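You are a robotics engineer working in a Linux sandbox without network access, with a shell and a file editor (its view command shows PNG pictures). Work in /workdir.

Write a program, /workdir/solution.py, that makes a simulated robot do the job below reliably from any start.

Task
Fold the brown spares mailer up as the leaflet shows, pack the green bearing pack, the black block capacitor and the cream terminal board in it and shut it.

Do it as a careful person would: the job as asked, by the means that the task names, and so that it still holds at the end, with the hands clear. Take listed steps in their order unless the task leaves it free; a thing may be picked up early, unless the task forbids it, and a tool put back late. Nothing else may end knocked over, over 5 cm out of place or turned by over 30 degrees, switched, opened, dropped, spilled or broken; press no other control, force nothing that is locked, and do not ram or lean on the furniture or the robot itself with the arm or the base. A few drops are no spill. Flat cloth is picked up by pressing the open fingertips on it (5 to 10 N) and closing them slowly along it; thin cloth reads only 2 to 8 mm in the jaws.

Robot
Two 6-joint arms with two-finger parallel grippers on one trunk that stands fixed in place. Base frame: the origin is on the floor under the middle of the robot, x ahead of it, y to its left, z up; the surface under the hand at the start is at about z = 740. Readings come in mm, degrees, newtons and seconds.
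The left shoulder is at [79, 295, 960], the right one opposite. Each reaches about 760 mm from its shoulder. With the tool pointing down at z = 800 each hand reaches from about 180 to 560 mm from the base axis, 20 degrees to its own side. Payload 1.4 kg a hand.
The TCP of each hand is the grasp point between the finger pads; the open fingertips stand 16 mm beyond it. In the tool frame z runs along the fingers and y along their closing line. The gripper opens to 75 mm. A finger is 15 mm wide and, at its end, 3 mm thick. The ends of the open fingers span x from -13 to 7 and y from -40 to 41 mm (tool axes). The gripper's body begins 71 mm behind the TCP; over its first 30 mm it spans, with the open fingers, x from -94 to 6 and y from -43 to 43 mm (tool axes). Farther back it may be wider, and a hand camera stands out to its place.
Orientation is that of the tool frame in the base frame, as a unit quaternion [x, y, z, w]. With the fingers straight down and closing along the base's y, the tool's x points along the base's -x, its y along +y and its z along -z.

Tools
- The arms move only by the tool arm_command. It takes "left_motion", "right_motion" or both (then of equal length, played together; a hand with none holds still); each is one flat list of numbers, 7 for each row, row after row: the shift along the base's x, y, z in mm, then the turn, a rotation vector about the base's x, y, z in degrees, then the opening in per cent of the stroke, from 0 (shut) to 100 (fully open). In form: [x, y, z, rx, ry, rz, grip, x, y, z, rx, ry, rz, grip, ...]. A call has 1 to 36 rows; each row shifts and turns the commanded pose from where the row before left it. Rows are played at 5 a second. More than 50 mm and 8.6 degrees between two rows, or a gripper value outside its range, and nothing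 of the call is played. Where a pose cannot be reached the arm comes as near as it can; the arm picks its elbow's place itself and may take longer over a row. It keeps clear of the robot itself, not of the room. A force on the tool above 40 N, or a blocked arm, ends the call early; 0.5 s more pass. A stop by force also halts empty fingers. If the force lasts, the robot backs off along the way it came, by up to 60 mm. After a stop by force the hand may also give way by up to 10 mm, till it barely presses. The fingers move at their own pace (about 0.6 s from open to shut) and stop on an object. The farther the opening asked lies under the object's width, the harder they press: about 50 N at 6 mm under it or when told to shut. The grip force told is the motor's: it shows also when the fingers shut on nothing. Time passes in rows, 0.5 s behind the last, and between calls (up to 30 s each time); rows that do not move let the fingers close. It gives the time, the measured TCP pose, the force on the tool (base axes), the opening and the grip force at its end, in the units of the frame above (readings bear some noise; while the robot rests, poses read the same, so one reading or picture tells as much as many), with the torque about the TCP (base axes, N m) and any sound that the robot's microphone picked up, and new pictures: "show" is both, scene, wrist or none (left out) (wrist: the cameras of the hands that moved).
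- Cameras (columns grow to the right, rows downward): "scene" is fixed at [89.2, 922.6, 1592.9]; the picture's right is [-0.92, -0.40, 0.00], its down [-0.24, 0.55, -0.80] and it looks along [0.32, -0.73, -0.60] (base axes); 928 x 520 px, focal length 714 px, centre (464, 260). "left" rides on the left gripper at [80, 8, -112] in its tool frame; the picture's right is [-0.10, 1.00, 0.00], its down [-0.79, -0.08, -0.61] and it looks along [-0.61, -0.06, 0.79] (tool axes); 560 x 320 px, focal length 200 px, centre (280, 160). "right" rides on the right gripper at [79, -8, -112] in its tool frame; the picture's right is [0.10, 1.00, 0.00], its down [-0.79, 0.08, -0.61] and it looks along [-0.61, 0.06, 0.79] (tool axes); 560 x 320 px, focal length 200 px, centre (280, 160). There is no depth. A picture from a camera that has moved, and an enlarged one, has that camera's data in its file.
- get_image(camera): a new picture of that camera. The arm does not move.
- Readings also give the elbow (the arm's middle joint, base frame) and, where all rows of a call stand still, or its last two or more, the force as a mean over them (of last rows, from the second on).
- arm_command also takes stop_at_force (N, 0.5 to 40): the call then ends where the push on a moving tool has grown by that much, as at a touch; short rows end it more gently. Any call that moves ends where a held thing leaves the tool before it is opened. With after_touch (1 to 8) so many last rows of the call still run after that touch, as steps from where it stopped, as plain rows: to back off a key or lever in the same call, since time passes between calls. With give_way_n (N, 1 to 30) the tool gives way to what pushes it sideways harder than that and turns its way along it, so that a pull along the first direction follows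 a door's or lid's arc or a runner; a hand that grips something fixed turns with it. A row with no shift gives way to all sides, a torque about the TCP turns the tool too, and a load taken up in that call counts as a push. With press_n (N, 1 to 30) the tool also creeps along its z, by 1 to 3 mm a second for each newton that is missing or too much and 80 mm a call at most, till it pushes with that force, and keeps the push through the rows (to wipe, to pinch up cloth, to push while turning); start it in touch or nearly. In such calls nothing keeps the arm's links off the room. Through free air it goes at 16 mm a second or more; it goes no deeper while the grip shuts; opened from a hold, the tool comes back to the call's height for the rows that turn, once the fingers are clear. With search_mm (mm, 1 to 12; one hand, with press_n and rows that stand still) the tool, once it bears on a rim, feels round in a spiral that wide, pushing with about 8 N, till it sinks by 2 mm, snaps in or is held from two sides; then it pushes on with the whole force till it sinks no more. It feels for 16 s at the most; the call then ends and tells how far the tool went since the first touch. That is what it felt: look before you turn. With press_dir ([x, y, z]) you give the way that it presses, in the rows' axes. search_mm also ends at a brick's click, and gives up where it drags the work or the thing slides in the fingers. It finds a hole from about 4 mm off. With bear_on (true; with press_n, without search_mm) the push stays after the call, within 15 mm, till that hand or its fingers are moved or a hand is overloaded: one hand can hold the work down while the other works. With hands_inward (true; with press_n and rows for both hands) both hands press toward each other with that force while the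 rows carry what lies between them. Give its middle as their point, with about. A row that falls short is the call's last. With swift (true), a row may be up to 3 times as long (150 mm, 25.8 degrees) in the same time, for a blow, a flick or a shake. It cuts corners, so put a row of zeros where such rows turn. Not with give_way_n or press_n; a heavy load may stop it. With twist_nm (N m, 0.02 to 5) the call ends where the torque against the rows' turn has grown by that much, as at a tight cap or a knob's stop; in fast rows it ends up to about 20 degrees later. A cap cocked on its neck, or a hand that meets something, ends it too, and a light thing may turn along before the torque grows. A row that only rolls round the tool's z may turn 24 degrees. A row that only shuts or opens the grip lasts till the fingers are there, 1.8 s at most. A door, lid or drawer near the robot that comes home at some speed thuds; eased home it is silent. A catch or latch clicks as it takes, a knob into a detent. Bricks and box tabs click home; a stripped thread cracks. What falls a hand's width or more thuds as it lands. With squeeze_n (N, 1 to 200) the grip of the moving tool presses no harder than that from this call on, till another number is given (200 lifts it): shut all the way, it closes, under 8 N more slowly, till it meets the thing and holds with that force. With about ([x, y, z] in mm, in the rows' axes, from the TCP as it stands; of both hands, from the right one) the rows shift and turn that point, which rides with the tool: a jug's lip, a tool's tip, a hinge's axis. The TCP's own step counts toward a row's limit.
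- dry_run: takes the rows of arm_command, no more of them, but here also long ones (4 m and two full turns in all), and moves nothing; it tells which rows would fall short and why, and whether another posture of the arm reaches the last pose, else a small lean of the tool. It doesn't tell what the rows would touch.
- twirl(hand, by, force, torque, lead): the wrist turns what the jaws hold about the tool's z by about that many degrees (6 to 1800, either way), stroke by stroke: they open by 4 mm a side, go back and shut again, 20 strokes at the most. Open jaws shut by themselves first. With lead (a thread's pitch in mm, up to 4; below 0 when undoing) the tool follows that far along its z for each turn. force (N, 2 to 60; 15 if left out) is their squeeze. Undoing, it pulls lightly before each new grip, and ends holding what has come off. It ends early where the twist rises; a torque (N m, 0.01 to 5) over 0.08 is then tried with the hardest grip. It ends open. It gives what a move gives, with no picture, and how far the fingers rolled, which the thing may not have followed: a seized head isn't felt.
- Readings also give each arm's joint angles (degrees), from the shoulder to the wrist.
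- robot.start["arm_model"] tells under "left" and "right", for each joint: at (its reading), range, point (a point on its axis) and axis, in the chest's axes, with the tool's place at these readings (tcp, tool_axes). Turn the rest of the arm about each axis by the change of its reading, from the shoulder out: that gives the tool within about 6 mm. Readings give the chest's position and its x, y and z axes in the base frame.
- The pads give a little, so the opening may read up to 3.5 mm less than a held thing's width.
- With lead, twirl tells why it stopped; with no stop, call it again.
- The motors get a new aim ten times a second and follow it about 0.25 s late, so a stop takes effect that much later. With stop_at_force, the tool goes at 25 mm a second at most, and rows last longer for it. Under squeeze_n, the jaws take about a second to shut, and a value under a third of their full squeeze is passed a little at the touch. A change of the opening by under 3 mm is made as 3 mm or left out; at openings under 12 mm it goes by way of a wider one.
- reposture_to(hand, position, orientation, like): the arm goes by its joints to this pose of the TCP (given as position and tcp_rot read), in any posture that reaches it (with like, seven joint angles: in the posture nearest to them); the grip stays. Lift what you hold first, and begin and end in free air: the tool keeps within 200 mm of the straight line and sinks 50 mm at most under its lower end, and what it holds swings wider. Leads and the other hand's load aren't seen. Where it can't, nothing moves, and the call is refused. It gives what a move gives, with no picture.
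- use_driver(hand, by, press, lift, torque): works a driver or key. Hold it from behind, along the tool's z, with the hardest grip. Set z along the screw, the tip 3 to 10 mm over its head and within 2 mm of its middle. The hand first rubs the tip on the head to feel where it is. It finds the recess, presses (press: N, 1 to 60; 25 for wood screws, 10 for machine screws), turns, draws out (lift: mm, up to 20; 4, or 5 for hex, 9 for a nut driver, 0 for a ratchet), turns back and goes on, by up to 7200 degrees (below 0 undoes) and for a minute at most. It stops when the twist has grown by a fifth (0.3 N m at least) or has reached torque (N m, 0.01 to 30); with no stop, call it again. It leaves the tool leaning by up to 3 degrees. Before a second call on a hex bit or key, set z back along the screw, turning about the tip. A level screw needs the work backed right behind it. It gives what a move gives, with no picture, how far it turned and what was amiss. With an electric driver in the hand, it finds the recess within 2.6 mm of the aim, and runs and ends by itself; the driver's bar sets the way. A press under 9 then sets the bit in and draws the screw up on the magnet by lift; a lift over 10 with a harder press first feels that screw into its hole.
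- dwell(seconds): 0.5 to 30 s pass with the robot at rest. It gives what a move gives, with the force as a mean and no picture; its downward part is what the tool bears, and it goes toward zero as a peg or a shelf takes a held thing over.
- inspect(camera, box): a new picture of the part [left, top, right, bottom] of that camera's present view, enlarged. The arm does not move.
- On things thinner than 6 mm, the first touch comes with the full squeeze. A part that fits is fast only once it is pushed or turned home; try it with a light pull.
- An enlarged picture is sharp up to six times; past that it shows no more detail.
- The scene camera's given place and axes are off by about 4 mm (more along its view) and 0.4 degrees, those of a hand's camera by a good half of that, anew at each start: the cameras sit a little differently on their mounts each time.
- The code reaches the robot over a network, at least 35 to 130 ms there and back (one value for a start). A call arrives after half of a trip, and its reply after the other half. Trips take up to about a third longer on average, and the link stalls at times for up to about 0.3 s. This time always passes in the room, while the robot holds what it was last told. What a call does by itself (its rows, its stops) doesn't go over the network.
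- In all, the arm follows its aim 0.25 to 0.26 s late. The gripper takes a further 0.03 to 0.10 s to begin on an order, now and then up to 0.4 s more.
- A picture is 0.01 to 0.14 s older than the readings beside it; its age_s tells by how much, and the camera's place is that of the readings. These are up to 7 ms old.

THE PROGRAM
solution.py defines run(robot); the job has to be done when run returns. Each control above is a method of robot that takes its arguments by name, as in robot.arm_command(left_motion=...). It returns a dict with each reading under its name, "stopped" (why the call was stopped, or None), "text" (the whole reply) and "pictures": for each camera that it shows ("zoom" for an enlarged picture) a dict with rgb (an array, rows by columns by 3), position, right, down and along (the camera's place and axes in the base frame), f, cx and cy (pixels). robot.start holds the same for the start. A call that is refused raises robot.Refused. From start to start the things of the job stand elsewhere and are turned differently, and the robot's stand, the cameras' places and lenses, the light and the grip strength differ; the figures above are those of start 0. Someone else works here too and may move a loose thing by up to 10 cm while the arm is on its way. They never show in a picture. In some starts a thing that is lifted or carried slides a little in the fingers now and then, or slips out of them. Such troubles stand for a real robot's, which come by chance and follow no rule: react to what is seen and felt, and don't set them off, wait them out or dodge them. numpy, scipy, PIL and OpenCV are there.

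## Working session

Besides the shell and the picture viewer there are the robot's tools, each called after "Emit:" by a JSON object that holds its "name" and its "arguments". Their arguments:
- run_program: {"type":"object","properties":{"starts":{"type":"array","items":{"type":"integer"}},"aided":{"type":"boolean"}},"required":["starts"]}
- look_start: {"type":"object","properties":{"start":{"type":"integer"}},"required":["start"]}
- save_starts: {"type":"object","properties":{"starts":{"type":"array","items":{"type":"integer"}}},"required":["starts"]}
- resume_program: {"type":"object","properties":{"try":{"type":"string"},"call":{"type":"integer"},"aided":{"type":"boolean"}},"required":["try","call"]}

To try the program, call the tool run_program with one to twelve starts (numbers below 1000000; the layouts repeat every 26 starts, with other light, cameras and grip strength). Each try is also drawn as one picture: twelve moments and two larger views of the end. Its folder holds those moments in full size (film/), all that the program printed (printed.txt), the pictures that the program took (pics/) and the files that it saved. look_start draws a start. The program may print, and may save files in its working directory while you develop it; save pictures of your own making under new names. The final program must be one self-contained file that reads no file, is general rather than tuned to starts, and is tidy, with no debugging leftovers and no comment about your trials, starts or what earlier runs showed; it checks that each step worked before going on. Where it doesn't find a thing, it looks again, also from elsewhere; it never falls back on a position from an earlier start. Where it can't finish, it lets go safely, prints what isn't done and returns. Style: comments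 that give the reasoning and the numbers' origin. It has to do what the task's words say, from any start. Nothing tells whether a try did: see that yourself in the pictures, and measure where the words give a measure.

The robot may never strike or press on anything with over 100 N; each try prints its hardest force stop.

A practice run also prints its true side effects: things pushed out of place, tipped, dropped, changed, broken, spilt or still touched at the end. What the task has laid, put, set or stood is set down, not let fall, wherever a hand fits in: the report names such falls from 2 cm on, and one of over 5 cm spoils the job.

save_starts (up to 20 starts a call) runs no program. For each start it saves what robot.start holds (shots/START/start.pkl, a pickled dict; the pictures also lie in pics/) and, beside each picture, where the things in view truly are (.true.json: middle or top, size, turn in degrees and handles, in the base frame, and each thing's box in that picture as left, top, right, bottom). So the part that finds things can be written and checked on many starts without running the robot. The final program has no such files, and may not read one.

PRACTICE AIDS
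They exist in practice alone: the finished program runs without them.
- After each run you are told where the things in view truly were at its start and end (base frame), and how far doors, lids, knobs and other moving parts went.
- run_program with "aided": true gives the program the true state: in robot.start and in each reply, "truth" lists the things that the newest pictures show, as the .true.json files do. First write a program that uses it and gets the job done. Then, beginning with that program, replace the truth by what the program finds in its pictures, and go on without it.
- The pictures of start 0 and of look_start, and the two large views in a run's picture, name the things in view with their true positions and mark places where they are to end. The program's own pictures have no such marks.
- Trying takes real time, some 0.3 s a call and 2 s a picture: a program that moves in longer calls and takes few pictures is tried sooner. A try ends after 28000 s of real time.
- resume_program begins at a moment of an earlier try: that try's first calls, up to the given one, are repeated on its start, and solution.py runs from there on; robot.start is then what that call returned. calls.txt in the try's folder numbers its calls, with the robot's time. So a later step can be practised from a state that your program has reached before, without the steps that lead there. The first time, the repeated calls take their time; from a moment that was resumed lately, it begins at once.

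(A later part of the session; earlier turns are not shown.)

```bash
cd /workdir; cat src/k_fold.py src/l_walls.py
```

```text
# ------------------------------------------------------------------- what all the folds share

# A crease yields at a nearly constant moment, in N mm for each mm of its length. Held for 5 s and
# let go, it keeps 0.57 of the angle that it was bent to. So a panel that has to stand upright by
# itself is first bent to 140 degrees or more.
YIELD = 1.15


class Folder(Placer):
    def fold(self, creases, step, *details, also={}):
        """Do a step, with more effort each time, till the pictures show that it worked. `creases`
        gives the angle that each is expected to keep and the least that will do; `also` tells
        what the step does to others."""
        expected = also | {name: usual for name, (usual, _) in creases.items()}
        for effort in range(5):
            self.recentre()
            self.attempt(step, *details, effort)
            self.look(expected, list(creases))
            if not (short := [name for name, (_, least) in creases.items() if self.box.angles[name] < least]):
                return
            print('RETRY', short); save(self, f'retry{self.robot.n}')  #d
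        raise Stuck(f"the {short[0]} did not stay folded")

    def recentre(self):
        """Bring the mailer back into both hands' reach if it has slid or been moved."""
        for _ in range(3):
            (x, y), angles = self.box.centre, self.box.angles
            straight = abs(y) < 40 and abs(wrap(self.box.yaw + 90)) < 13
            if angles["back wall"] < 10 and not (straight and abs(x - self.goal.real) < 25):
                self.place_blank()
            elif angles["back wall"] > 60 > angles["front wall"] and x < HOME - 8:
                self.attempt(self.tow, self.left)
            elif angles["front wall"] > 60 and angles["lid"] < 10 and not (straight and -14 < x - HOME < 24):
                self.attempt(self.drag, self.left if y > 0 else self.right)
            else:
                return
            self.look()

    def tow(self, arm):
        """Push the mailer away from the robot by the foot of its back wall."""
        f = self.box.frame(arm)
        axes = f.aim((-0.15, 0.85, -1), X)
        start = f.at(0, 25, CARD + 6) + lowest(axes) * Z
        arm.swing(start + f.way(0, -25, 70), axes, 0).to(start)
        self.settle(arm, 2)
        arm.to(start + f.way(0, 25, 0), speed=50)
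        arm.to(by=(HOME + 3 - self.box.centre[0]) * X, push=X, speed=50).wait(1)
        arm.to(by=f.way(0, -15, 8)).to(by=f.way(0, -35, 75))

    def drag(self, arm):
        """Pinch the front wall beside its notch and draw the mailer home."""
        f, home = self.box.frame(arm), Frame((HOME + 4, 0), -90, arm.side)
        along, grip = (-0.3, 0, -1), (38, -WALL - 42 * cos(self.box.angles["front wall"]), 42)
        self.give_room(arm)
        arm.swing(f.at(*grip) + 80 * Z, f.aim(along, X), 40).to(f.at(*grip) + 28 * Z)
        self.settle(arm, 3)
        arm.to(f.at(*grip), speed=60).wait(4, 0)
        self.play(squeeze_n=15)
        arm.to(home.at(38, -WALL, 42), home.aim(along, X), speed=50).wait(2).wait(2, 30).to(by=80 * Z)
        self.play(squeeze_n=200)

    def prise(self, arm, crease, out, width, top, effort, least_lean=0):
        """Start a flap that lies flat on the table, so that a fingertip fits under it.

        The open jaws straddle it: one fingertip slides on the table up to its rim, the other then
        bears on the card behind the crease. They close gently, and a quick roll about the second,
        up to the angle `top`, carries the rim up by friction. The crease keeps a third of that.
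        """
        f = self.box.frame(arm)
        rim = f.at(*crease, 0) + width * f.way(*out)
        out, ahead = f.way(*out), f.way(out[1], out[0], 0)
        behind = OPEN - width

        def across(roll):
            return out * cos(roll) + Z * sin(roll)

        def pose(pivot, roll, lean, gap=OPEN):
            axes = attitude(across(roll - 90) * cos(lean) + ahead * sin(lean), -ahead)
            return pivot + 5 * sin(lean) * Z + across(roll) * gap / 2, axes

        def borne(push, roll, offset):
            """A push that is borne so far inward of the jaws' middle."""
            return np.r_[push, np.cross(-offset * across(roll), push)]

        def outer_tip():
            """How far it is beyond the rim, and over the table."""
            p, axes = arm.pose()
            tip = p + axes[:, 1] * np.sign(axes[:, 1] @ out) * OPEN / 2 - rim
            return tip @ out, tip[2] - 5 * sin(lean)

        # Rolled back by 7 degrees, the hand lands on its outer fingertip alone, 6 mm off the rim.
        pivot = rim + 6 * out - OPEN * across(-7)
        lean = next((lean for lean in range(least_lean, 41, 5)
                     if all(arm.reaches(*pose(pivot, roll, lean)) for roll in (-7, top))), 40)
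        p, axes = pose(pivot, -7, lean)
        arm.swing(p + 50 * Z - 20 * ahead, axes, OPEN).to(p + 8 * Z, speed=80)
        force = min(18 + 2 * min(effort, 2), arm.firmest())
        self.settle(arm)
        arm.to(p - Z, speed=30).to(push=borne(-3 * Z, -7, -OPEN / 2))
        self.play()
        print('lean', lean, 'force %.1f' % force, 'landed %.1f %.1f' % outer_tip())  #d
        down = 2 * Z * (outer_tip()[1] > -3.5)      # else the rim is beyond the table's edge
        for count in range(1, 8):
            if outer_tip()[0] < -1.5:
                break
            arm.to(p - 4 * count * out, push=borne(-down - 2 * out, -7, -OPEN / 2))
            self.play()
        print('slid', count, '%.1f %.1f' % outer_tip())  #d
        pivot = rim + (outer_tip()[0] - OPEN) * out + CARD * Z
        arm.wanted = arm.q
        arm.to(*pose(pivot, -3, lean), push=-4 * Z).to(push=borne(-force * Z, -3, 0.35 * OPEN))
        self.play()
        arm.wait(4, 68)
        self.play(squeeze_n=0.7 * force)    # any harder, and the inner fingertip slides
        print('gap', arm.opening, 'miss', arm.miss())  #d
        for roll in np.linspace(0, top, 7)[1:]:
            gap = np.sqrt(width ** 2 - (behind * sin(roll)) ** 2) + behind * cos(roll)
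            arm.to(*pose(pivot, roll, lean, gap), gap=50, push=borne(-force * Z, roll, gap / 2))
        arm.wait(1)
        self.probe(arm, 'rolled')  #d
        self.play()
        arm.wait(2, OPEN).to().to(by=5 * out + 15 * Z).to(p + 60 * Z - 20 * ahead, axes)
        self.play(squeeze_n=200)

    def press(self, arm, p, axes, force):
        """Queue the shut fingertips down on the card at p."""
        p = p + lowest(axes) * Z
        arm.swing(p + 75 * Z, axes, 0).to(p + 6 * Z).to(p, speed=30)
        arm.to(push=-min(force, arm.firmest()) * Z)

    def hold(self, holder, x, y, along, camera, force=14):
        """The mailer weighs half a newton, and a long crease takes 4 N at its panel's end: one hand
        has to hold the base down while the other folds."""
        f = self.box.frame(holder)
        self.press(holder, f.at(x, y, CARD), f.aim(along, camera), force)

    def release(self, arm):
        """Queue both hands away from the mailer, the holding one last."""
        holder = self.other(arm)
        self.lift(arm, 130)
        self.meet()
        arm.posture(REST, OPEN)
        holder.to().to(by=90 * unit(Z - holder.pose(holder.wanted)[1][:, 2])).posture(REST, OPEN)

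    def slip_under(self, arm, entry, inside, axes, drag=1.5, gap=0):
        """Slide the lower fingertip under a prised flap, from `entry` on the table to `inside`.

        A tilted finger that is pushed along the table digs in, so it feels the table first and
        then keeps 1.5 to 3 mm above it.
        """
        level = lowest(axes) * Z + gap / 2 * axes[:, 1] * np.sign(axes[2, 1])
        arm.swing(entry + level + 55 * Z, axes, gap).to(entry + level + 7 * Z)
        self.settle(arm, 2.5)
        arm.to(entry + level - Z, speed=40).to(push=-4 * Z)
        self.play()
        felt = arm.pose()[0][2] + 0.7 - TABLE - level[2]    # 4 N bend the arm by 0.7 mm unseen
        print('felt %.1f' % felt)  #d
        if felt > -5:                                       # else the entry lies beyond the table's edge
            level += felt * Z
        arm.to(entry + level + 1.5 * Z)
        self.settle(arm, 1.2)
        arm.to(inside + level + (1.5 + np.linalg.norm(inside - entry) / 20) * Z, speed=50,
               push=drag * unit(inside - entry))
        self.probe(arm, 'under')  #d
        self.play()

    def insist(self, arm, seconds):
        """Push harder till the fingertips are where they are wanted, and stay: a crease that is
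        held takes more set."""
        self.play()
        for _ in range(3):
            way = unit(arm.push[:3])
            short = arm.miss() @ way
            if short < 1.8:
                break
            arm.to(push=arm.push[:3] + way * min(3, 0.3 * short))
            self.play()
        self.probe(arm, 'flat')  #d
        self.dwell(seconds)

    def dwell(self, seconds):
        self.play()
        self.take(self.robot.dwell(seconds=seconds))

# ------------------------------------------------- the front and back walls, and their ears


class WallFolder(Folder):
    def walls(self):
        """The front wall is prised first, since the hand that does it needs the room over the back
        wall. The back wall has no rim of its own: it is raised by a wing of the lid."""
        self.fold({"front wall": (16, 9)}, self.prise_front, self.right)
        arm = min(self.arms, key=lambda arm: np.linalg.norm(self.box.frame(arm).at(100, 174, 0) - arm.points[0]))
        save(self, 'prised')  #d
        self.fold({SIDES[arm.side] + "lid wing": (17, 9)}, self.prise_wing, arm)
        save(self, 'wing')  #d
        self.fold({"back wall": (27, 19)}, self.lift_lid, arm)
        self.fold({"back wall": (80, 65)}, self.crease_back, arm)
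        save(self, 'back')  #d
        # Bent right over, the front wall splays its ears on the side panels.
        self.fold({"front wall": (88, 80)}, self.crease_front, self.right,
                  also={side + "front ear": -18 for side in SIDES.values()})
        save(self, 'walls')  #d

    def prise_front(self, arm, effort):
        self.prise(arm, (45, -WALL), -Y, 57.8, 34 + 2 * effort, effort)

    def prise_wing(self, arm, effort):
        self.prise(arm, (WING, 174), X, 48.8, 30 + 2 * effort, effort)

    def lift_lid(self, arm, effort):
        """Pinch the prised wing and carry the lid up about the back wall's crease, which keeps
        some 27 of those 60 degrees."""
        f = self.box.frame(arm)
        axes = f.aim((-cos(35) * cos(26), cos(35) * sin(26), -sin(35)), -Y)
        hinge, line = f.at(0, WALL, CARD / 2), np.cross(f.way(0, 1, 0), Z)
        pinch = f.at(WING + 22 * cos(38), 178, CARD / 2 + 22 * sin(38))

        def carry(angle, push):
            arm.to(hinge + turn(line, angle) @ (pinch - hinge), turn(line, 0.85 * angle) @ axes,
                   push=turn(line, angle) @ Z * push, speed=100)

        self.hold(self.other(arm), 10, -3, (-0.4, 0.3, -1), X)
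        self.slip_under(arm, f.at(138, 174, 0), f.at(104, 178, 0), axes, drag=0.5, gap=36)
        arm.to(pinch, gap=0, speed=30).wait(4)
        self.play(squeeze_n=20)
        self.probe(arm, 'wing held')  #d
        for angle in np.linspace(0, 60 + 2 * effort, 7)[1:]:
            carry(angle, 2)
        arm.wait(5)
        self.probe(arm, 'lifted')  #d
        for angle in (50, 40, 30):
            carry(angle, 0)
        self.play()
        arm.wait(3, 30).back(55)
        self.play(squeeze_n=200)
        self.release(arm)

    def crease_back(self, arm, effort):
        """The shut fingers come in from the side under the lid and sweep it upright. Then they drop
        below the lid's crease and bend the wall alone over the base."""
        f = self.box.frame(arm)
        top, low = 140 + 3 * effort, min(self.box.angles["back wall"], 80) - 14

        def pose(angle, radius, x, rise, bearing):
            """The fingertips 6 mm behind the wall at this angle; rise and bearing are the hand's."""
            p = f.at(x, WALL + radius * cos(angle) + 6 * sin(angle), CARD / 2 + radius * sin(angle) - 6 * cos(angle))
            return p, f.aim((-cos(rise) * cos(bearing), cos(rise) * sin(bearing), -sin(rise)), -Y)

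        self.hold(self.other(arm), 10, -3, (-0.15, 0.85, -1), X)
        entry, axes = pose(low, 78, 165, 27, 10)
        arm.swing(entry + f.way(15, 0, 50), axes, 0).to(entry)
        self.settle(arm, 2.5)
        arm.to(*pose(low, 78, 100, 27, 10)).to(*pose(low + 1, 76, 62, 27, 10))
        for angle, *rest in ((30, 74, 62, 25, 6), (48, 73, 64, 23, 0), (66, 72, 66, 22, -5),
                             (84, 70, 66, 22, -8), (88, 42, 66, 22, -8)):
            if angle > low:
                arm.to(*pose(angle, *rest), push=2 * f.way(0, -sin(angle), cos(angle)))
        for angle in np.linspace(100, top, 6):
            arm.to(*pose(angle, 44, 66, 26, 0), push=angle / 30 * f.way(0, -sin(angle), cos(angle)))
        self.insist(arm, 8)
        for angle in np.linspace(top, 68, 5)[1:]:
            arm.to(*pose(angle, 40, 66, 22, 0))
        arm.to(by=f.way(85, 0, 15))
        self.release(arm)

    def crease_front(self, arm, effort):
        """The shut fingertips lift the prised wall by its rim and bend it over the base."""
        f, x = self.box.frame(arm), 40
        now, top = self.box.angles["front wall"], 149 + min(effort, 3)

        def axes(angle):
            """The hand leans out of the way of the wall and of the holding hand."""
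            return f.aim((-np.interp(angle, [30, 100], [0.2, 0.7]), np.interp(angle, [20, 75], [0.52, 0.85]), -1), X)

        def arc(angle, radius):
            return f.at(x, -WALL - radius * cos(angle) - 5 * sin(angle),
                        CARD / 2 + radius * sin(angle) - 5 * cos(angle))

        self.hold(self.other(arm), 25, 16, (-0.7, 0.16, -1), X, 20)
        if now < 40:
            self.slip_under(arm, f.at(x, -121, 0), f.at(x, -112, 0), axes(0), drag=0)
            # The wall's angle, and the fingertips' y and z while its rim rides on them.
            for angle, y, z in ((20, -111.5, 9), (32, -107.5, 20), (45, -99, 31), (60, -86, 41),
                                (75, -73, 47), (90, -61, 49)):
                square, along = f.way(0, sin(angle), cos(angle)), f.way(0, cos(angle), -sin(angle))
                arm.to(f.at(x, y, z), axes(angle), speed=60,
                       push=(2.2 + angle / 35) * square + max(0, 1.5 - angle / 50) * along)
            self.probe(arm, 'upright')  #d
        else:
            arm.swing(arc(now - 15, 42) + f.way(0, -15, 60), axes(now - 15), 0).to(arc(now - 15, 42))
            self.settle(arm, 3)
        for angle in np.r_[np.arange(now, 95, 12) if now >= 40 else [], np.linspace(102, top, 5)]:
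            force = np.clip((angle - now) / 10, 0, 5)
            arm.to(arc(angle, 46 if now < 40 else 42), axes(angle), push=force * f.way(0, sin(angle), cos(angle)))
        self.insist(arm, 9)
        for angle in np.linspace(top, 70, 5)[1:]:
            arm.to(arc(angle, 44))
        self.release(arm)

    def hold_inside(self, holder):
        """Over a side wall that is up, the hand stands straighter to keep its body off it."""
        up = self.box.angles[SIDES[holder.side] + "outer wall"] > 25
        self.hold(holder, 20 if up else 28, -8, (-0.1 if up else -0.3, 0.52, -1), -Y)

    def fold_ears(self, arm, effort):
        """The hand comes down well out to the side, clear of the lid and its wing."""
        f = self.box.frame(arm)
        self.hold_inside(self.other(arm))
        arm.swing(f.at(215, 0, 75), f.aim((-cos(20), 0.1, -sin(20)), -Y), 0)
        for end, ear in ((1, "back ear"), (-1, "front ear")):
            if self.box.angles[SIDES[arm.side] + ear] < 68:
                self.fold_ear(arm, end)
        self.release(arm)

    def fold_ear(self, arm, end):
        """Sweep the back (1) or the front (-1) ear round to 155 degrees, which leaves it at 86."""
        f = self.box.frame(arm)
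        bearing = 16 if end > 0 else 5
        axes = f.aim((-cos(20) * cos(bearing), cos(20) * sin(bearing), -sin(20)), -Y)

        def arc(angle, radius=38):
            return f.at(EAR + radius * cos(angle) + 8 * sin(angle),
                        end * (WALL - radius * sin(angle) + 8 * cos(angle)), 20)

        start = arc(-36, 44)
        arm.to(start + f.way(50, 0, 20), axes, speed=160).to(start + f.way(35, 0, 0))
        self.settle(arm, 3)
        arm.to(start)
        for angle in np.linspace(0, 155, 9):
            arm.to(arc(angle), push=angle / 200 * f.way(-sin(angle), -end * cos(angle), 0))
        self.insist(arm, 5)
        for angle in (130, 105, 80):
            arm.to(arc(angle))
        arm.to(by=f.way(60, 0, 10))
```

```bash
cd /workdir; cat src/m_sides.py src/n_lid.py
```

```text
# ------------------------------------------------------------------------------- the side walls


class SideJaws:
    """A hand at a side wall. Its upper fingertip bears on the inner wall, 38 mm from the crease;
    the lower one later holds the outer wall up. The tilt is the fingers' from upright, outward."""
    Y, RADIUS = -14, 38

    def __init__(self, arm, box):
        self.arm, self.f = arm, box.frame(arm)

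    def at(self, x, z):
        return self.f.at(x, self.Y, z)

    def ray(self, angle):
        """The way of a panel that is folded up so far from flat."""
        return self.f.way(cos(angle), 0, sin(angle))

    def axes(self, tilt):
        """The hand leans toward the robot to keep its body off the lid."""
        lean = np.interp(tilt, [35, 55], [32, 22])
        return self.f.aim((-sin(tilt) * cos(lean), sin(lean), -cos(tilt) * cos(lean)), -Y)

    def contact(self, outer, inner):
        """Where the upper fingertip is with the outer wall at one angle and the inner wall at the
        other to it. Of the two creases between them the one farther from the finger yields first.
        While the inner wall is flatter than the finger, its rim rides on the finger."""
        top, way = outer + np.interp(inner, [0, 50, 120, 150], [0, 16, 75, 92]), outer + inner
        steep, rest = max(way, 42), INNER_END - INNER - self.RADIUS
        return (self.at(OUTER, CARD / 2) + (TOP - OUTER) * self.ray(outer) + (INNER - TOP) * self.ray(top)
                + (self.RADIUS + rest) * self.ray(way) - rest * self.ray(steep) + 3.5 * self.ray(steep - 90))

    def to(self, p, tilt, gap, force=(0, 0, 0), couple=0, shut=False):
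        """Queue the upper fingertip to p, where it pushes with that force."""
        middle = p + gap / 2 * self.ray(-tilt)
        moment = np.cross(p - middle, force) + couple * np.cross(self.ray(0), self.ray(90))
        self.arm.to(middle, self.axes(tilt), 0 if shut else gap, speed=70, push=np.r_[force, moment])

    def between(self, p, lower, force=(0, 0, 0)):
        """The same, with the lower fingertip at a point too."""
        gap = np.linalg.norm(p - lower)
        self.to(p, np.degrees(np.arcsin((p - lower)[2] / gap)), gap, force)

    def straddle(self, p, tilt, x, force, **more):
        """The same, with the lower finger touching the outer wall at x: with its tip or, tilted
        inward, with its face on the wall's top corner."""
        out, _, up = self.f.axes.T @ (self.at(x, 60) - p)
        self.to(p, tilt, out / cos(tilt) if tilt > 0 else out * cos(tilt) - up * sin(tilt), force, **more)


class SideFolder(WallFolder):
    def sides(self):
        """An inner wall is prised only after that side's ears, or the hand would hook it."""
        for arm in (self.right, self.left):
            side = SIDES[arm.side]
            self.fold({side + "front ear": (86, 68), side + "back ear": (86, 68)}, self.fold_ears, arm)
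            self.fold({side + "inner wall": (11, 7.5)}, self.prise_side, arm)
        save(self, 'ears')  #d
        self.latch_side(self.left, True)
        save(self, 's1')  #d
        self.latch_side(self.right, False)
        save(self, 's2')  #d

    def prise_side(self, arm, effort):
        """No farther than 36 degrees: a crease that was bent more would later yield before the one
        above it, and the tabs would miss their slots."""
        self.prise(arm, (INNER, -10), X, INNER_END - INNER, 36, effort, least_lean=20)

    def latch_side(self, arm, first):
        """Each of the two tabs clicks as it drops into its slot, and the wall then stays upright."""
        side, self.clicks = SIDES[arm.side], 0
        locked = {side + name: angle for name, angle in (
            ("outer wall", 89.5), ("wall top", 82), ("inner wall", 98), ("front ear", 90), ("back ear", 90))}
        for count in range(4):
            self.recentre()
            self.attempt(self.roll_side, arm, first)
            self.look(locked | {"front wall": 88, "back wall": 89}, [side + "outer wall"])
            if self.box.angles[side + "outer wall"] > 80 and (self.clicks >= 2 or count >= 2):
                self.box, self.free = self.box.but(locked), self.free - set(locked)
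                return
            print('RETRY side', self.clicks); save(self, f'retry{self.robot.n}')  #d
        raise Stuck(f"the {side}side wall did not latch")

    def roll_side(self, arm, first):
        """The wall's top clears the ears only while the front and back walls are within 5 degrees
        of upright. Till the first side holds them so, the hands have to."""
        holder = self.other(arm)
        self.hold_inside(holder)
        if first:
            self.prop(arm, -1)
            self.unprop(arm, -1)
        self.raise_side(arm)
        self.meet()
        holder.to().back(95)
        if first:
            self.prop(holder, 1)
        else:
            holder.posture(REST, OPEN)
        self.probe(arm, 'propped')  #d
        self.play()
        self.close_side(arm)
        if first:
            self.unprop(holder, 1)
        self.play()
        arm.wait(2, 50).to().back(70)
        self.play(squeeze_n=200)
        self.lift(arm, 130)

    def prop(self, arm, end):
        """Push the back (1) or the front (-1) wall upright, where its ears meet the base."""
        f = self.box.frame(arm)
        axes = f.aim((-3, 0.1, -1), -Y) if end > 0 else f.aim((-1, 0.5, -1), X - Y)
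        arm.swing(f.at(165, 0, 85), axes, 0).to(f.at(165, end * 95, 60)).to(f.at(69, end * 90, 42))
        self.settle(arm, 3)
        arm.to(f.at(69, 60 if end > 0 else -64, 42), push=f.way(0, -1.2 * end, 0), speed=60).wait(2)

    def unprop(self, arm, end):
        f = self.box.frame(arm)
        arm.to(f.at(72, end * 85, 42)).to(f.at(165, end * 95, 70))

    def raise_side(self, arm):
        """Lift the side by its inner wall while the jaws open, till the outer wall is upright
        against the lower fingertip and the inner wall lies level under the upper one."""
        jaws = SideJaws(arm, self.box)
        if self.box.angles[SIDES[arm.side] + "outer wall"] > 25:    # it has been up before, and stands half rolled
            p, lower = jaws.contact(90, 86), jaws.at(94, 30)
            arm.swing(jaws.at(170, 120), jaws.axes(35), 60)
            for out, up, inward, down in ((55, 45, 0, 0), (55, 12, 0, 0), (28, 12, 0, 0), (14, 12, 2, 0),
                                          (0, 12, 4, 0), (0, 0, 3, 2)):
                shift = jaws.f.way(out, 0, up)
                jaws.between(p + shift, lower + shift, inward * jaws.ray(180) - down * Z)
            return
        self.slip_under(arm, jaws.at(220, 0), jaws.at(195, 0), jaws.axes(55))
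        for outer, inner, gap in ((10, 20, 0), (20, 22, 0), (30, 24, 20), (40, 26, 45), (52, 28, 68),
                                  (66, 30, 70), (78, 34, 70)):
            jaws.to(jaws.contact(outer, inner), 56, gap, (1 + outer / 100) * jaws.ray(outer + inner / 2 + 90))
        # The push on the inner wall, square to it, turns from inward to downward.
        for outer, inner, x, z, inward, down in ((90, 36, 108, 34, 2.4, 1.5), (91, 52, 102, 32, 2, 2.5),
                                                 (91, 70, 97, 31, 1.1, 3.3), (90, 86, 94, 30, 0.5, 3.8)):
            jaws.between(jaws.contact(outer, inner), jaws.at(x, z), inward * jaws.ray(180) - down * Z)

    def close_side(self, arm):
        """Roll the inner wall down and pinch it to the outer one. The tabs would jam on the base,
        so the hand rolls outward as it shuts, which lifts them; rolled inward, it drives them home."""
        jaws = SideJaws(arm, self.box)
        for inner, tilt, x in ((102, 22, 93), (118, 10, 92), (132, 0, 91), (145, -7, 91), (157, -12, 90.5)):
            jaws.straddle(jaws.contact(89, inner), tilt, x, -4.5 * Z)
        self.probe(arm, 'rolled')  #d
        self.play()
        if np.linalg.norm(arm.miss()) > 20:
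            raise Stopped("the inner wall does not roll down")
        for x, z, tilt in ((69, 24, -10), (74, 26, -6), (80, 28, 0)):
            jaws.straddle(jaws.at(x, z), tilt, 90, -4 * Z, shut=True)
        arm.wait(3)
        self.play(squeeze_n=22)
        self.probe(arm, 'pinched')  #d
        for z, tilt in ((26.5, -7), (25, -14), (23, -21)):
            jaws.straddle(jaws.at(80, z), tilt, 90, -9 * Z, shut=True, couple=400)
            self.play()
            self.probe(arm, f'down {tilt}')  #d
            if self.clicks >= 2:
                break
        arm.to(arm.pose()[0], jaws.axes(0), push=-2 * Z)

# -------------------------------------------------------------------------------------- the lid

DEPTH = TUCK - LID      # of the lid, from its hinge to the tuck's crease


class LidFrame(Frame):
    """The mailer's frame once the back wall is upright. The lid's angles count from upright toward
    the front."""

    def __init__(self, arm, box):
        super().__init__(box.centre, box.yaw, arm.side)

    def ray(self, angle):
        return self.way(0, -sin(angle), cos(angle))

    def on_lid(self, x, height, lid):
        return self.at(x, WALL + 1, LID - WALL + CARD / 2) + height * self.ray(lid)


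class Job(SideFolder):
    def fill(self):
        for effort in range(3):
            if self.box.angles["lid"] < -12:
                break
            self.attempt(self.lean_lid, self.right, effort)
            self.look({"lid": -26}, ["lid"])
        self.pack()

    def lean_lid(self, arm, effort):
        """Bend the lid back with the fingertips, out of the way of the hands that pack."""
        f, lid = LidFrame(arm, self.box), self.box.angles["lid"]

        def before(angle):
            return f.on_lid(45, 72, angle) + 5 * f.ray(angle + 90)

        self.hold_inside(self.other(arm))
        arm.swing(before(lid + 25) + f.way(40, -25, 30), f.aim((-0.48, 0.78, -0.5), -Y), 0).to(before(lid + 25))
        for angle in np.linspace(lid, -54 - 4 * effort, 6):
            arm.to(before(angle), push=np.clip((lid - angle) / 8, 0, 2.5) * f.ray(angle - 90))
        self.insist(arm, 3)
        arm.to(before(-30)).to(before(0)).back(50)
        self.release(arm)

    def flaps(self):
        """A wing under 88 degrees would land on the side wall's top."""
        for arm in (self.right, self.left):
            self.fold({SIDES[arm.side] + "lid wing": (93, 89)}, self.fold_wing, arm)
        save(self, 'wings')  #d
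        self.fold({"tuck": (52, 40)}, self.crease_tuck, self.left, also={"lid": -12})
        save(self, 'flaps')  #d

    def shut(self):
        self.fold({"lid": (90, 86)}, self.shut_lid, self.right, also={"tuck": 88})

    def fold_wing(self, arm, effort):
        """The other hand clasps its own side wall meanwhile."""
        holder = self.other(arm)
        f = self.box.frame(holder)
        p = f.at(85, -28, 46)
        holder.swing(p + 65 * Z, f.aim((0, sin(40), -cos(40)), -Y), 36).to(p + 25 * Z)
        self.settle(holder, 2)
        holder.to(p, speed=60).wait(3, 6).to(push=-7 * Z)
        self.pinch_wing(arm, min(170, 156 + 6 * effort))
        self.meet()
        holder.to().wait(2, 36).to(by=65 * Z)
        self.lift(arm, 160)

    def pinch_wing(self, arm, top):
        """The hand comes from the side. Its front finger sweeps the wing round while the other goes
        behind the lid; then the jaws close till the wing is at the angle `top`."""
        f = LidFrame(arm, self.box)
        lid, wing = self.box.angles["lid"], self.box.angles[SIDES[arm.side] + "lid wing"]
        up, front = f.ray(lid), f.ray(lid + 90)
        axes = attitude(f.way(-cos(15), 0, 0) - up * sin(15) - front * sin(10), -up)
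        across = axes[:, 1] * np.sign(axes[:, 1] @ front)

        def jaws(x, ahead, gap, push=(0, 0, 0), speed=80):
            """`ahead` is how far the front finger's pad is in front of the lid. The wing is swept
            low down, or the lid would give instead."""
            p = f.on_lid(x, np.interp(x, [42, 77], [56, 43]), lid) + ahead * front
            arm.to(p - gap / 2 * across, axes, gap, push, speed)

        def behind(angle):
            """The jaws whose front finger bears on the wing at this angle, 37 mm from its crease."""
            ahead = 37 * sin(angle) - 3 * cos(angle) + np.interp(angle, [0, 20, 60, 100], [0, 10, 8, 0])
            gap = max(30, ahead + np.interp(angle, [70, 120], [20, 8]))
            return WING + 37 * cos(angle) + 2 * sin(angle), ahead, gap

        x, ahead, gap = (113, -16, 30) if wing < 40 else behind(wing - 25)
        arm.swing(f.on_lid(155, 70, lid) + (ahead - 10) * front - gap / 2 * across, axes, gap)
        jaws(x, ahead, gap)
        self.settle(arm, 3)
        for angle in range(0 if wing < 40 else 80, 121, 20):
            force = np.clip((angle - wing) / 10, 0, 2.8)
            jaws(*behind(angle), force * (f.way(-sin(angle), 0, 0) + max(0, cos(angle)) * front))
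        ahead = 48.8 * sin(top) - 5
        jaws(42, 30, 39, f.way(-2, 0, 0))
        jaws(26, 27, 37, f.way(-2, 0, 0))
        jaws(26, ahead, ahead + 11)
        arm.wait(2)
        self.probe(arm, 'wing pinched')  #d
        self.dwell(6)
        jaws(27, 40, 54)
        jaws(36, 58, OPEN)
        jaws(130, 68, OPEN, speed=150)

    def crease_tuck(self, arm, effort):
        """Pinch the tuck at its crease and roll it forward to 95 degrees. It keeps some 53, so that
        its spring will hold the shut lid against the front wall."""
        f, lid = LidFrame(arm, self.box), self.box.angles["lid"]

        def pose(lid, pitch, gap, beyond=8):
            """The rear finger's pad on the tuck, which points along `pitch`."""
            axes = attitude(-f.ray(pitch) * cos(20) - f.way(sin(20), 0, 0), f.way(1, 0, 0))
            return f.on_lid(15, DEPTH, lid) + beyond * f.ray(pitch) + (gap - CARD) / 2 * f.ray(pitch - 90), axes

        arm.swing(*pose(lid, lid + 38, 60, 75), 60).to(*pose(lid, lid + 38, 60, 25))
        self.settle(arm, 2.5)
        arm.to(*pose(lid, lid + 38, 60), speed=60)
        for gap in (45, 33, 22, 12, 3):
            arm.to(*pose(lid, lid + 38, gap), gap)
        arm.wait(2, 0)
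        self.probe(arm, 'tuck pinched')  #d
        self.play()
        bend = 170 * np.cross(f.ray(0), f.ray(90))
        for angles in np.linspace((lid, lid + 38), (-14, 78), 6)[1:]:
            arm.to(*pose(*angles, CARD), push=np.r_[-4 * Z, bend])
        self.probe(arm, 'tuck folded')  #d
        self.dwell(6)
        arm.to(*pose(-12, 60, CARD), push=-4 * Z).to(*pose(-9, 46, CARD), push=-3 * Z).to().wait(2, 30).back(70)

    def shut_lid(self, arm, effort):
        """The front fingertip sticks on the tuck and steers both creases: the tuck has to be at
        103 degrees or more to pass inside the front wall. The lid is caged between the fingers till
        the tuck is in; then the rear finger presses it home."""
        f, radius = LidFrame(arm, self.box), 36
        lid0 = self.box.angles["lid"]
        tuck0 = min(self.box.angles["tuck"], 73)    # it is seen edge on, and never keeps more
        cage = 2 * radius * cos(113 / 2) + CARD * sin(113 / 2)
        lead = np.zeros(3)

        def on_tuck(lid, tuck, clear=0):
            return (f.on_lid(8, DEPTH, lid) + radius * f.ray(lid + tuck)
                    + (CARD / 2 + clear) * f.ray(lid + tuck - 90))

        def on_back(lid):
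            return f.on_lid(8, DEPTH - radius, lid) + CARD / 2 * f.ray(lid - 90)

        def pose(front, pitch, gap=cage):
            """The hand whose front fingertip's lowest corner is at this point."""
            axes = attitude(f.ray(180 + pitch) * cos(22) - f.way(sin(22), 0, 0), f.way(1, 0, 0))
            return front + gap / 2 * f.ray(pitch - 90) - 5 * axes[:, 0], axes, gap

        def balance(lid, tuck):
            """The push on the tuck that matches both creases' moments."""
            square = YIELD * 145 / radius * np.clip((tuck - tuck0) / 42, 0, 1)
            hinge = YIELD * 154 * np.clip((lid - lid0) / 20, 0, 1)
            along = (hinge - square * (radius + DEPTH * cos(tuck))) / (DEPTH * sin(tuck))
            return square * f.ray(lid + tuck + 90) + along * f.ray(lid + tuck)

        def follow(p, axes, gap, push, tries):
            """The wrist gives by 4 mm a newton, so what the hand misses is added to its aim."""
            for _ in range(tries):
                arm.to(p + lead, axes, gap, push, speed=50)
                self.play()
                miss = f.way(*(f.axes.T @ (p - arm.pose()[0]) * [0, 1, 1]))
                lead[:] = np.clip(lead + 0.7 * miss, -18, 18)
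                if np.linalg.norm(miss) < 2:
                    break
            return np.linalg.norm(miss)

        if lid0 > 68:       # the tuck is in already
            self.press(arm, on_back(lid0), pose(on_back(lid0), 0)[1], 8)
            arm.to(on_back(91), push=-12 * Z, speed=30)
        else:
            arm.swing(*pose(on_tuck(lid0, tuck0, 32), 22)).to(*pose(on_tuck(lid0, tuck0, 10), 22))
            self.settle(arm, 2)
            # The tuck leads, which keeps the push within the fingertip's friction. The cage closes
            # early, while its push is still mostly downward and doesn't slide the box.
            caged = max(38, lid0 + 8)
            tucks = np.maximum.accumulate([tuck0, tuck0 + 14, 82, 90, 95, 104, 113])
            for part, tuck in zip((0, 0.1, 0.24, 0.44, 0.72, 0.9, 1), tucks):
                lid, pitch = lid0 + part * (caged - lid0), np.interp(part, [0, 0.72, 1], [22, 15, caged - 33.5])
                follow(*pose(on_tuck(lid, tuck), pitch), balance(lid, tuck), 1 if part < 1 else 3)
                if part in (0, 0.44, 1): self.probe(arm, f'{lid:.0f} {tuck:.0f}', [arm.name]); print('lead', lead)  #d
            for lid in np.linspace(caged, 67, 5)[1:]:
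                miss = follow(*pose(on_tuck(lid, 113), lid - 33.5), f.way(0, 1.5, -3), 2 if lid < 67 else 3)
            self.probe(arm, f'{lid:.0f}', [arm.name]); print('lead', lead, miss)  #d
            if miss > 7:
                raise Stopped("the lid does not come down")
            for lid, pitch, gap in ((72, 22, 46), (77, 11, 58), (83, 3, 72), (91, 0, 72)):
                p, axes, gap = pose(on_back(lid) - gap * f.ray(pitch - 90), pitch, gap)
                arm.to(p + lead / 2, axes, gap, np.r_[-5 * Z, np.cross(gap / 2 * f.ray(pitch - 90), -5 * Z)], 40)
            arm.to(push=-9 * Z)
        self.probe(arm, 'shut', ['scene'])  #d
        self.dwell(8)
        arm.to(arm.pose()[0]).to(by=60 * Z, speed=60)


def run(robot):
    job = Job(robot)
    steps = [("set the blank out", job.set_out), ("raise the front and back walls", job.walls),
             ("fold the ears in and roll the side walls", job.sides), ("pack the parts", job.fill),
             ("fold the wings and the tuck", job.flaps), ("shut the lid", job.shut)]
    try:
        while steps:
            steps[0][1]()
            del steps[0]
    except (Stuck, robot.Refused) as trouble:
        with suppress(Stuck, robot.Refused):
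            job.retreat()
        print(f"Stopped: {trouble}. Not done: " + "; ".join(name for name, _ in steps) + ".")
```

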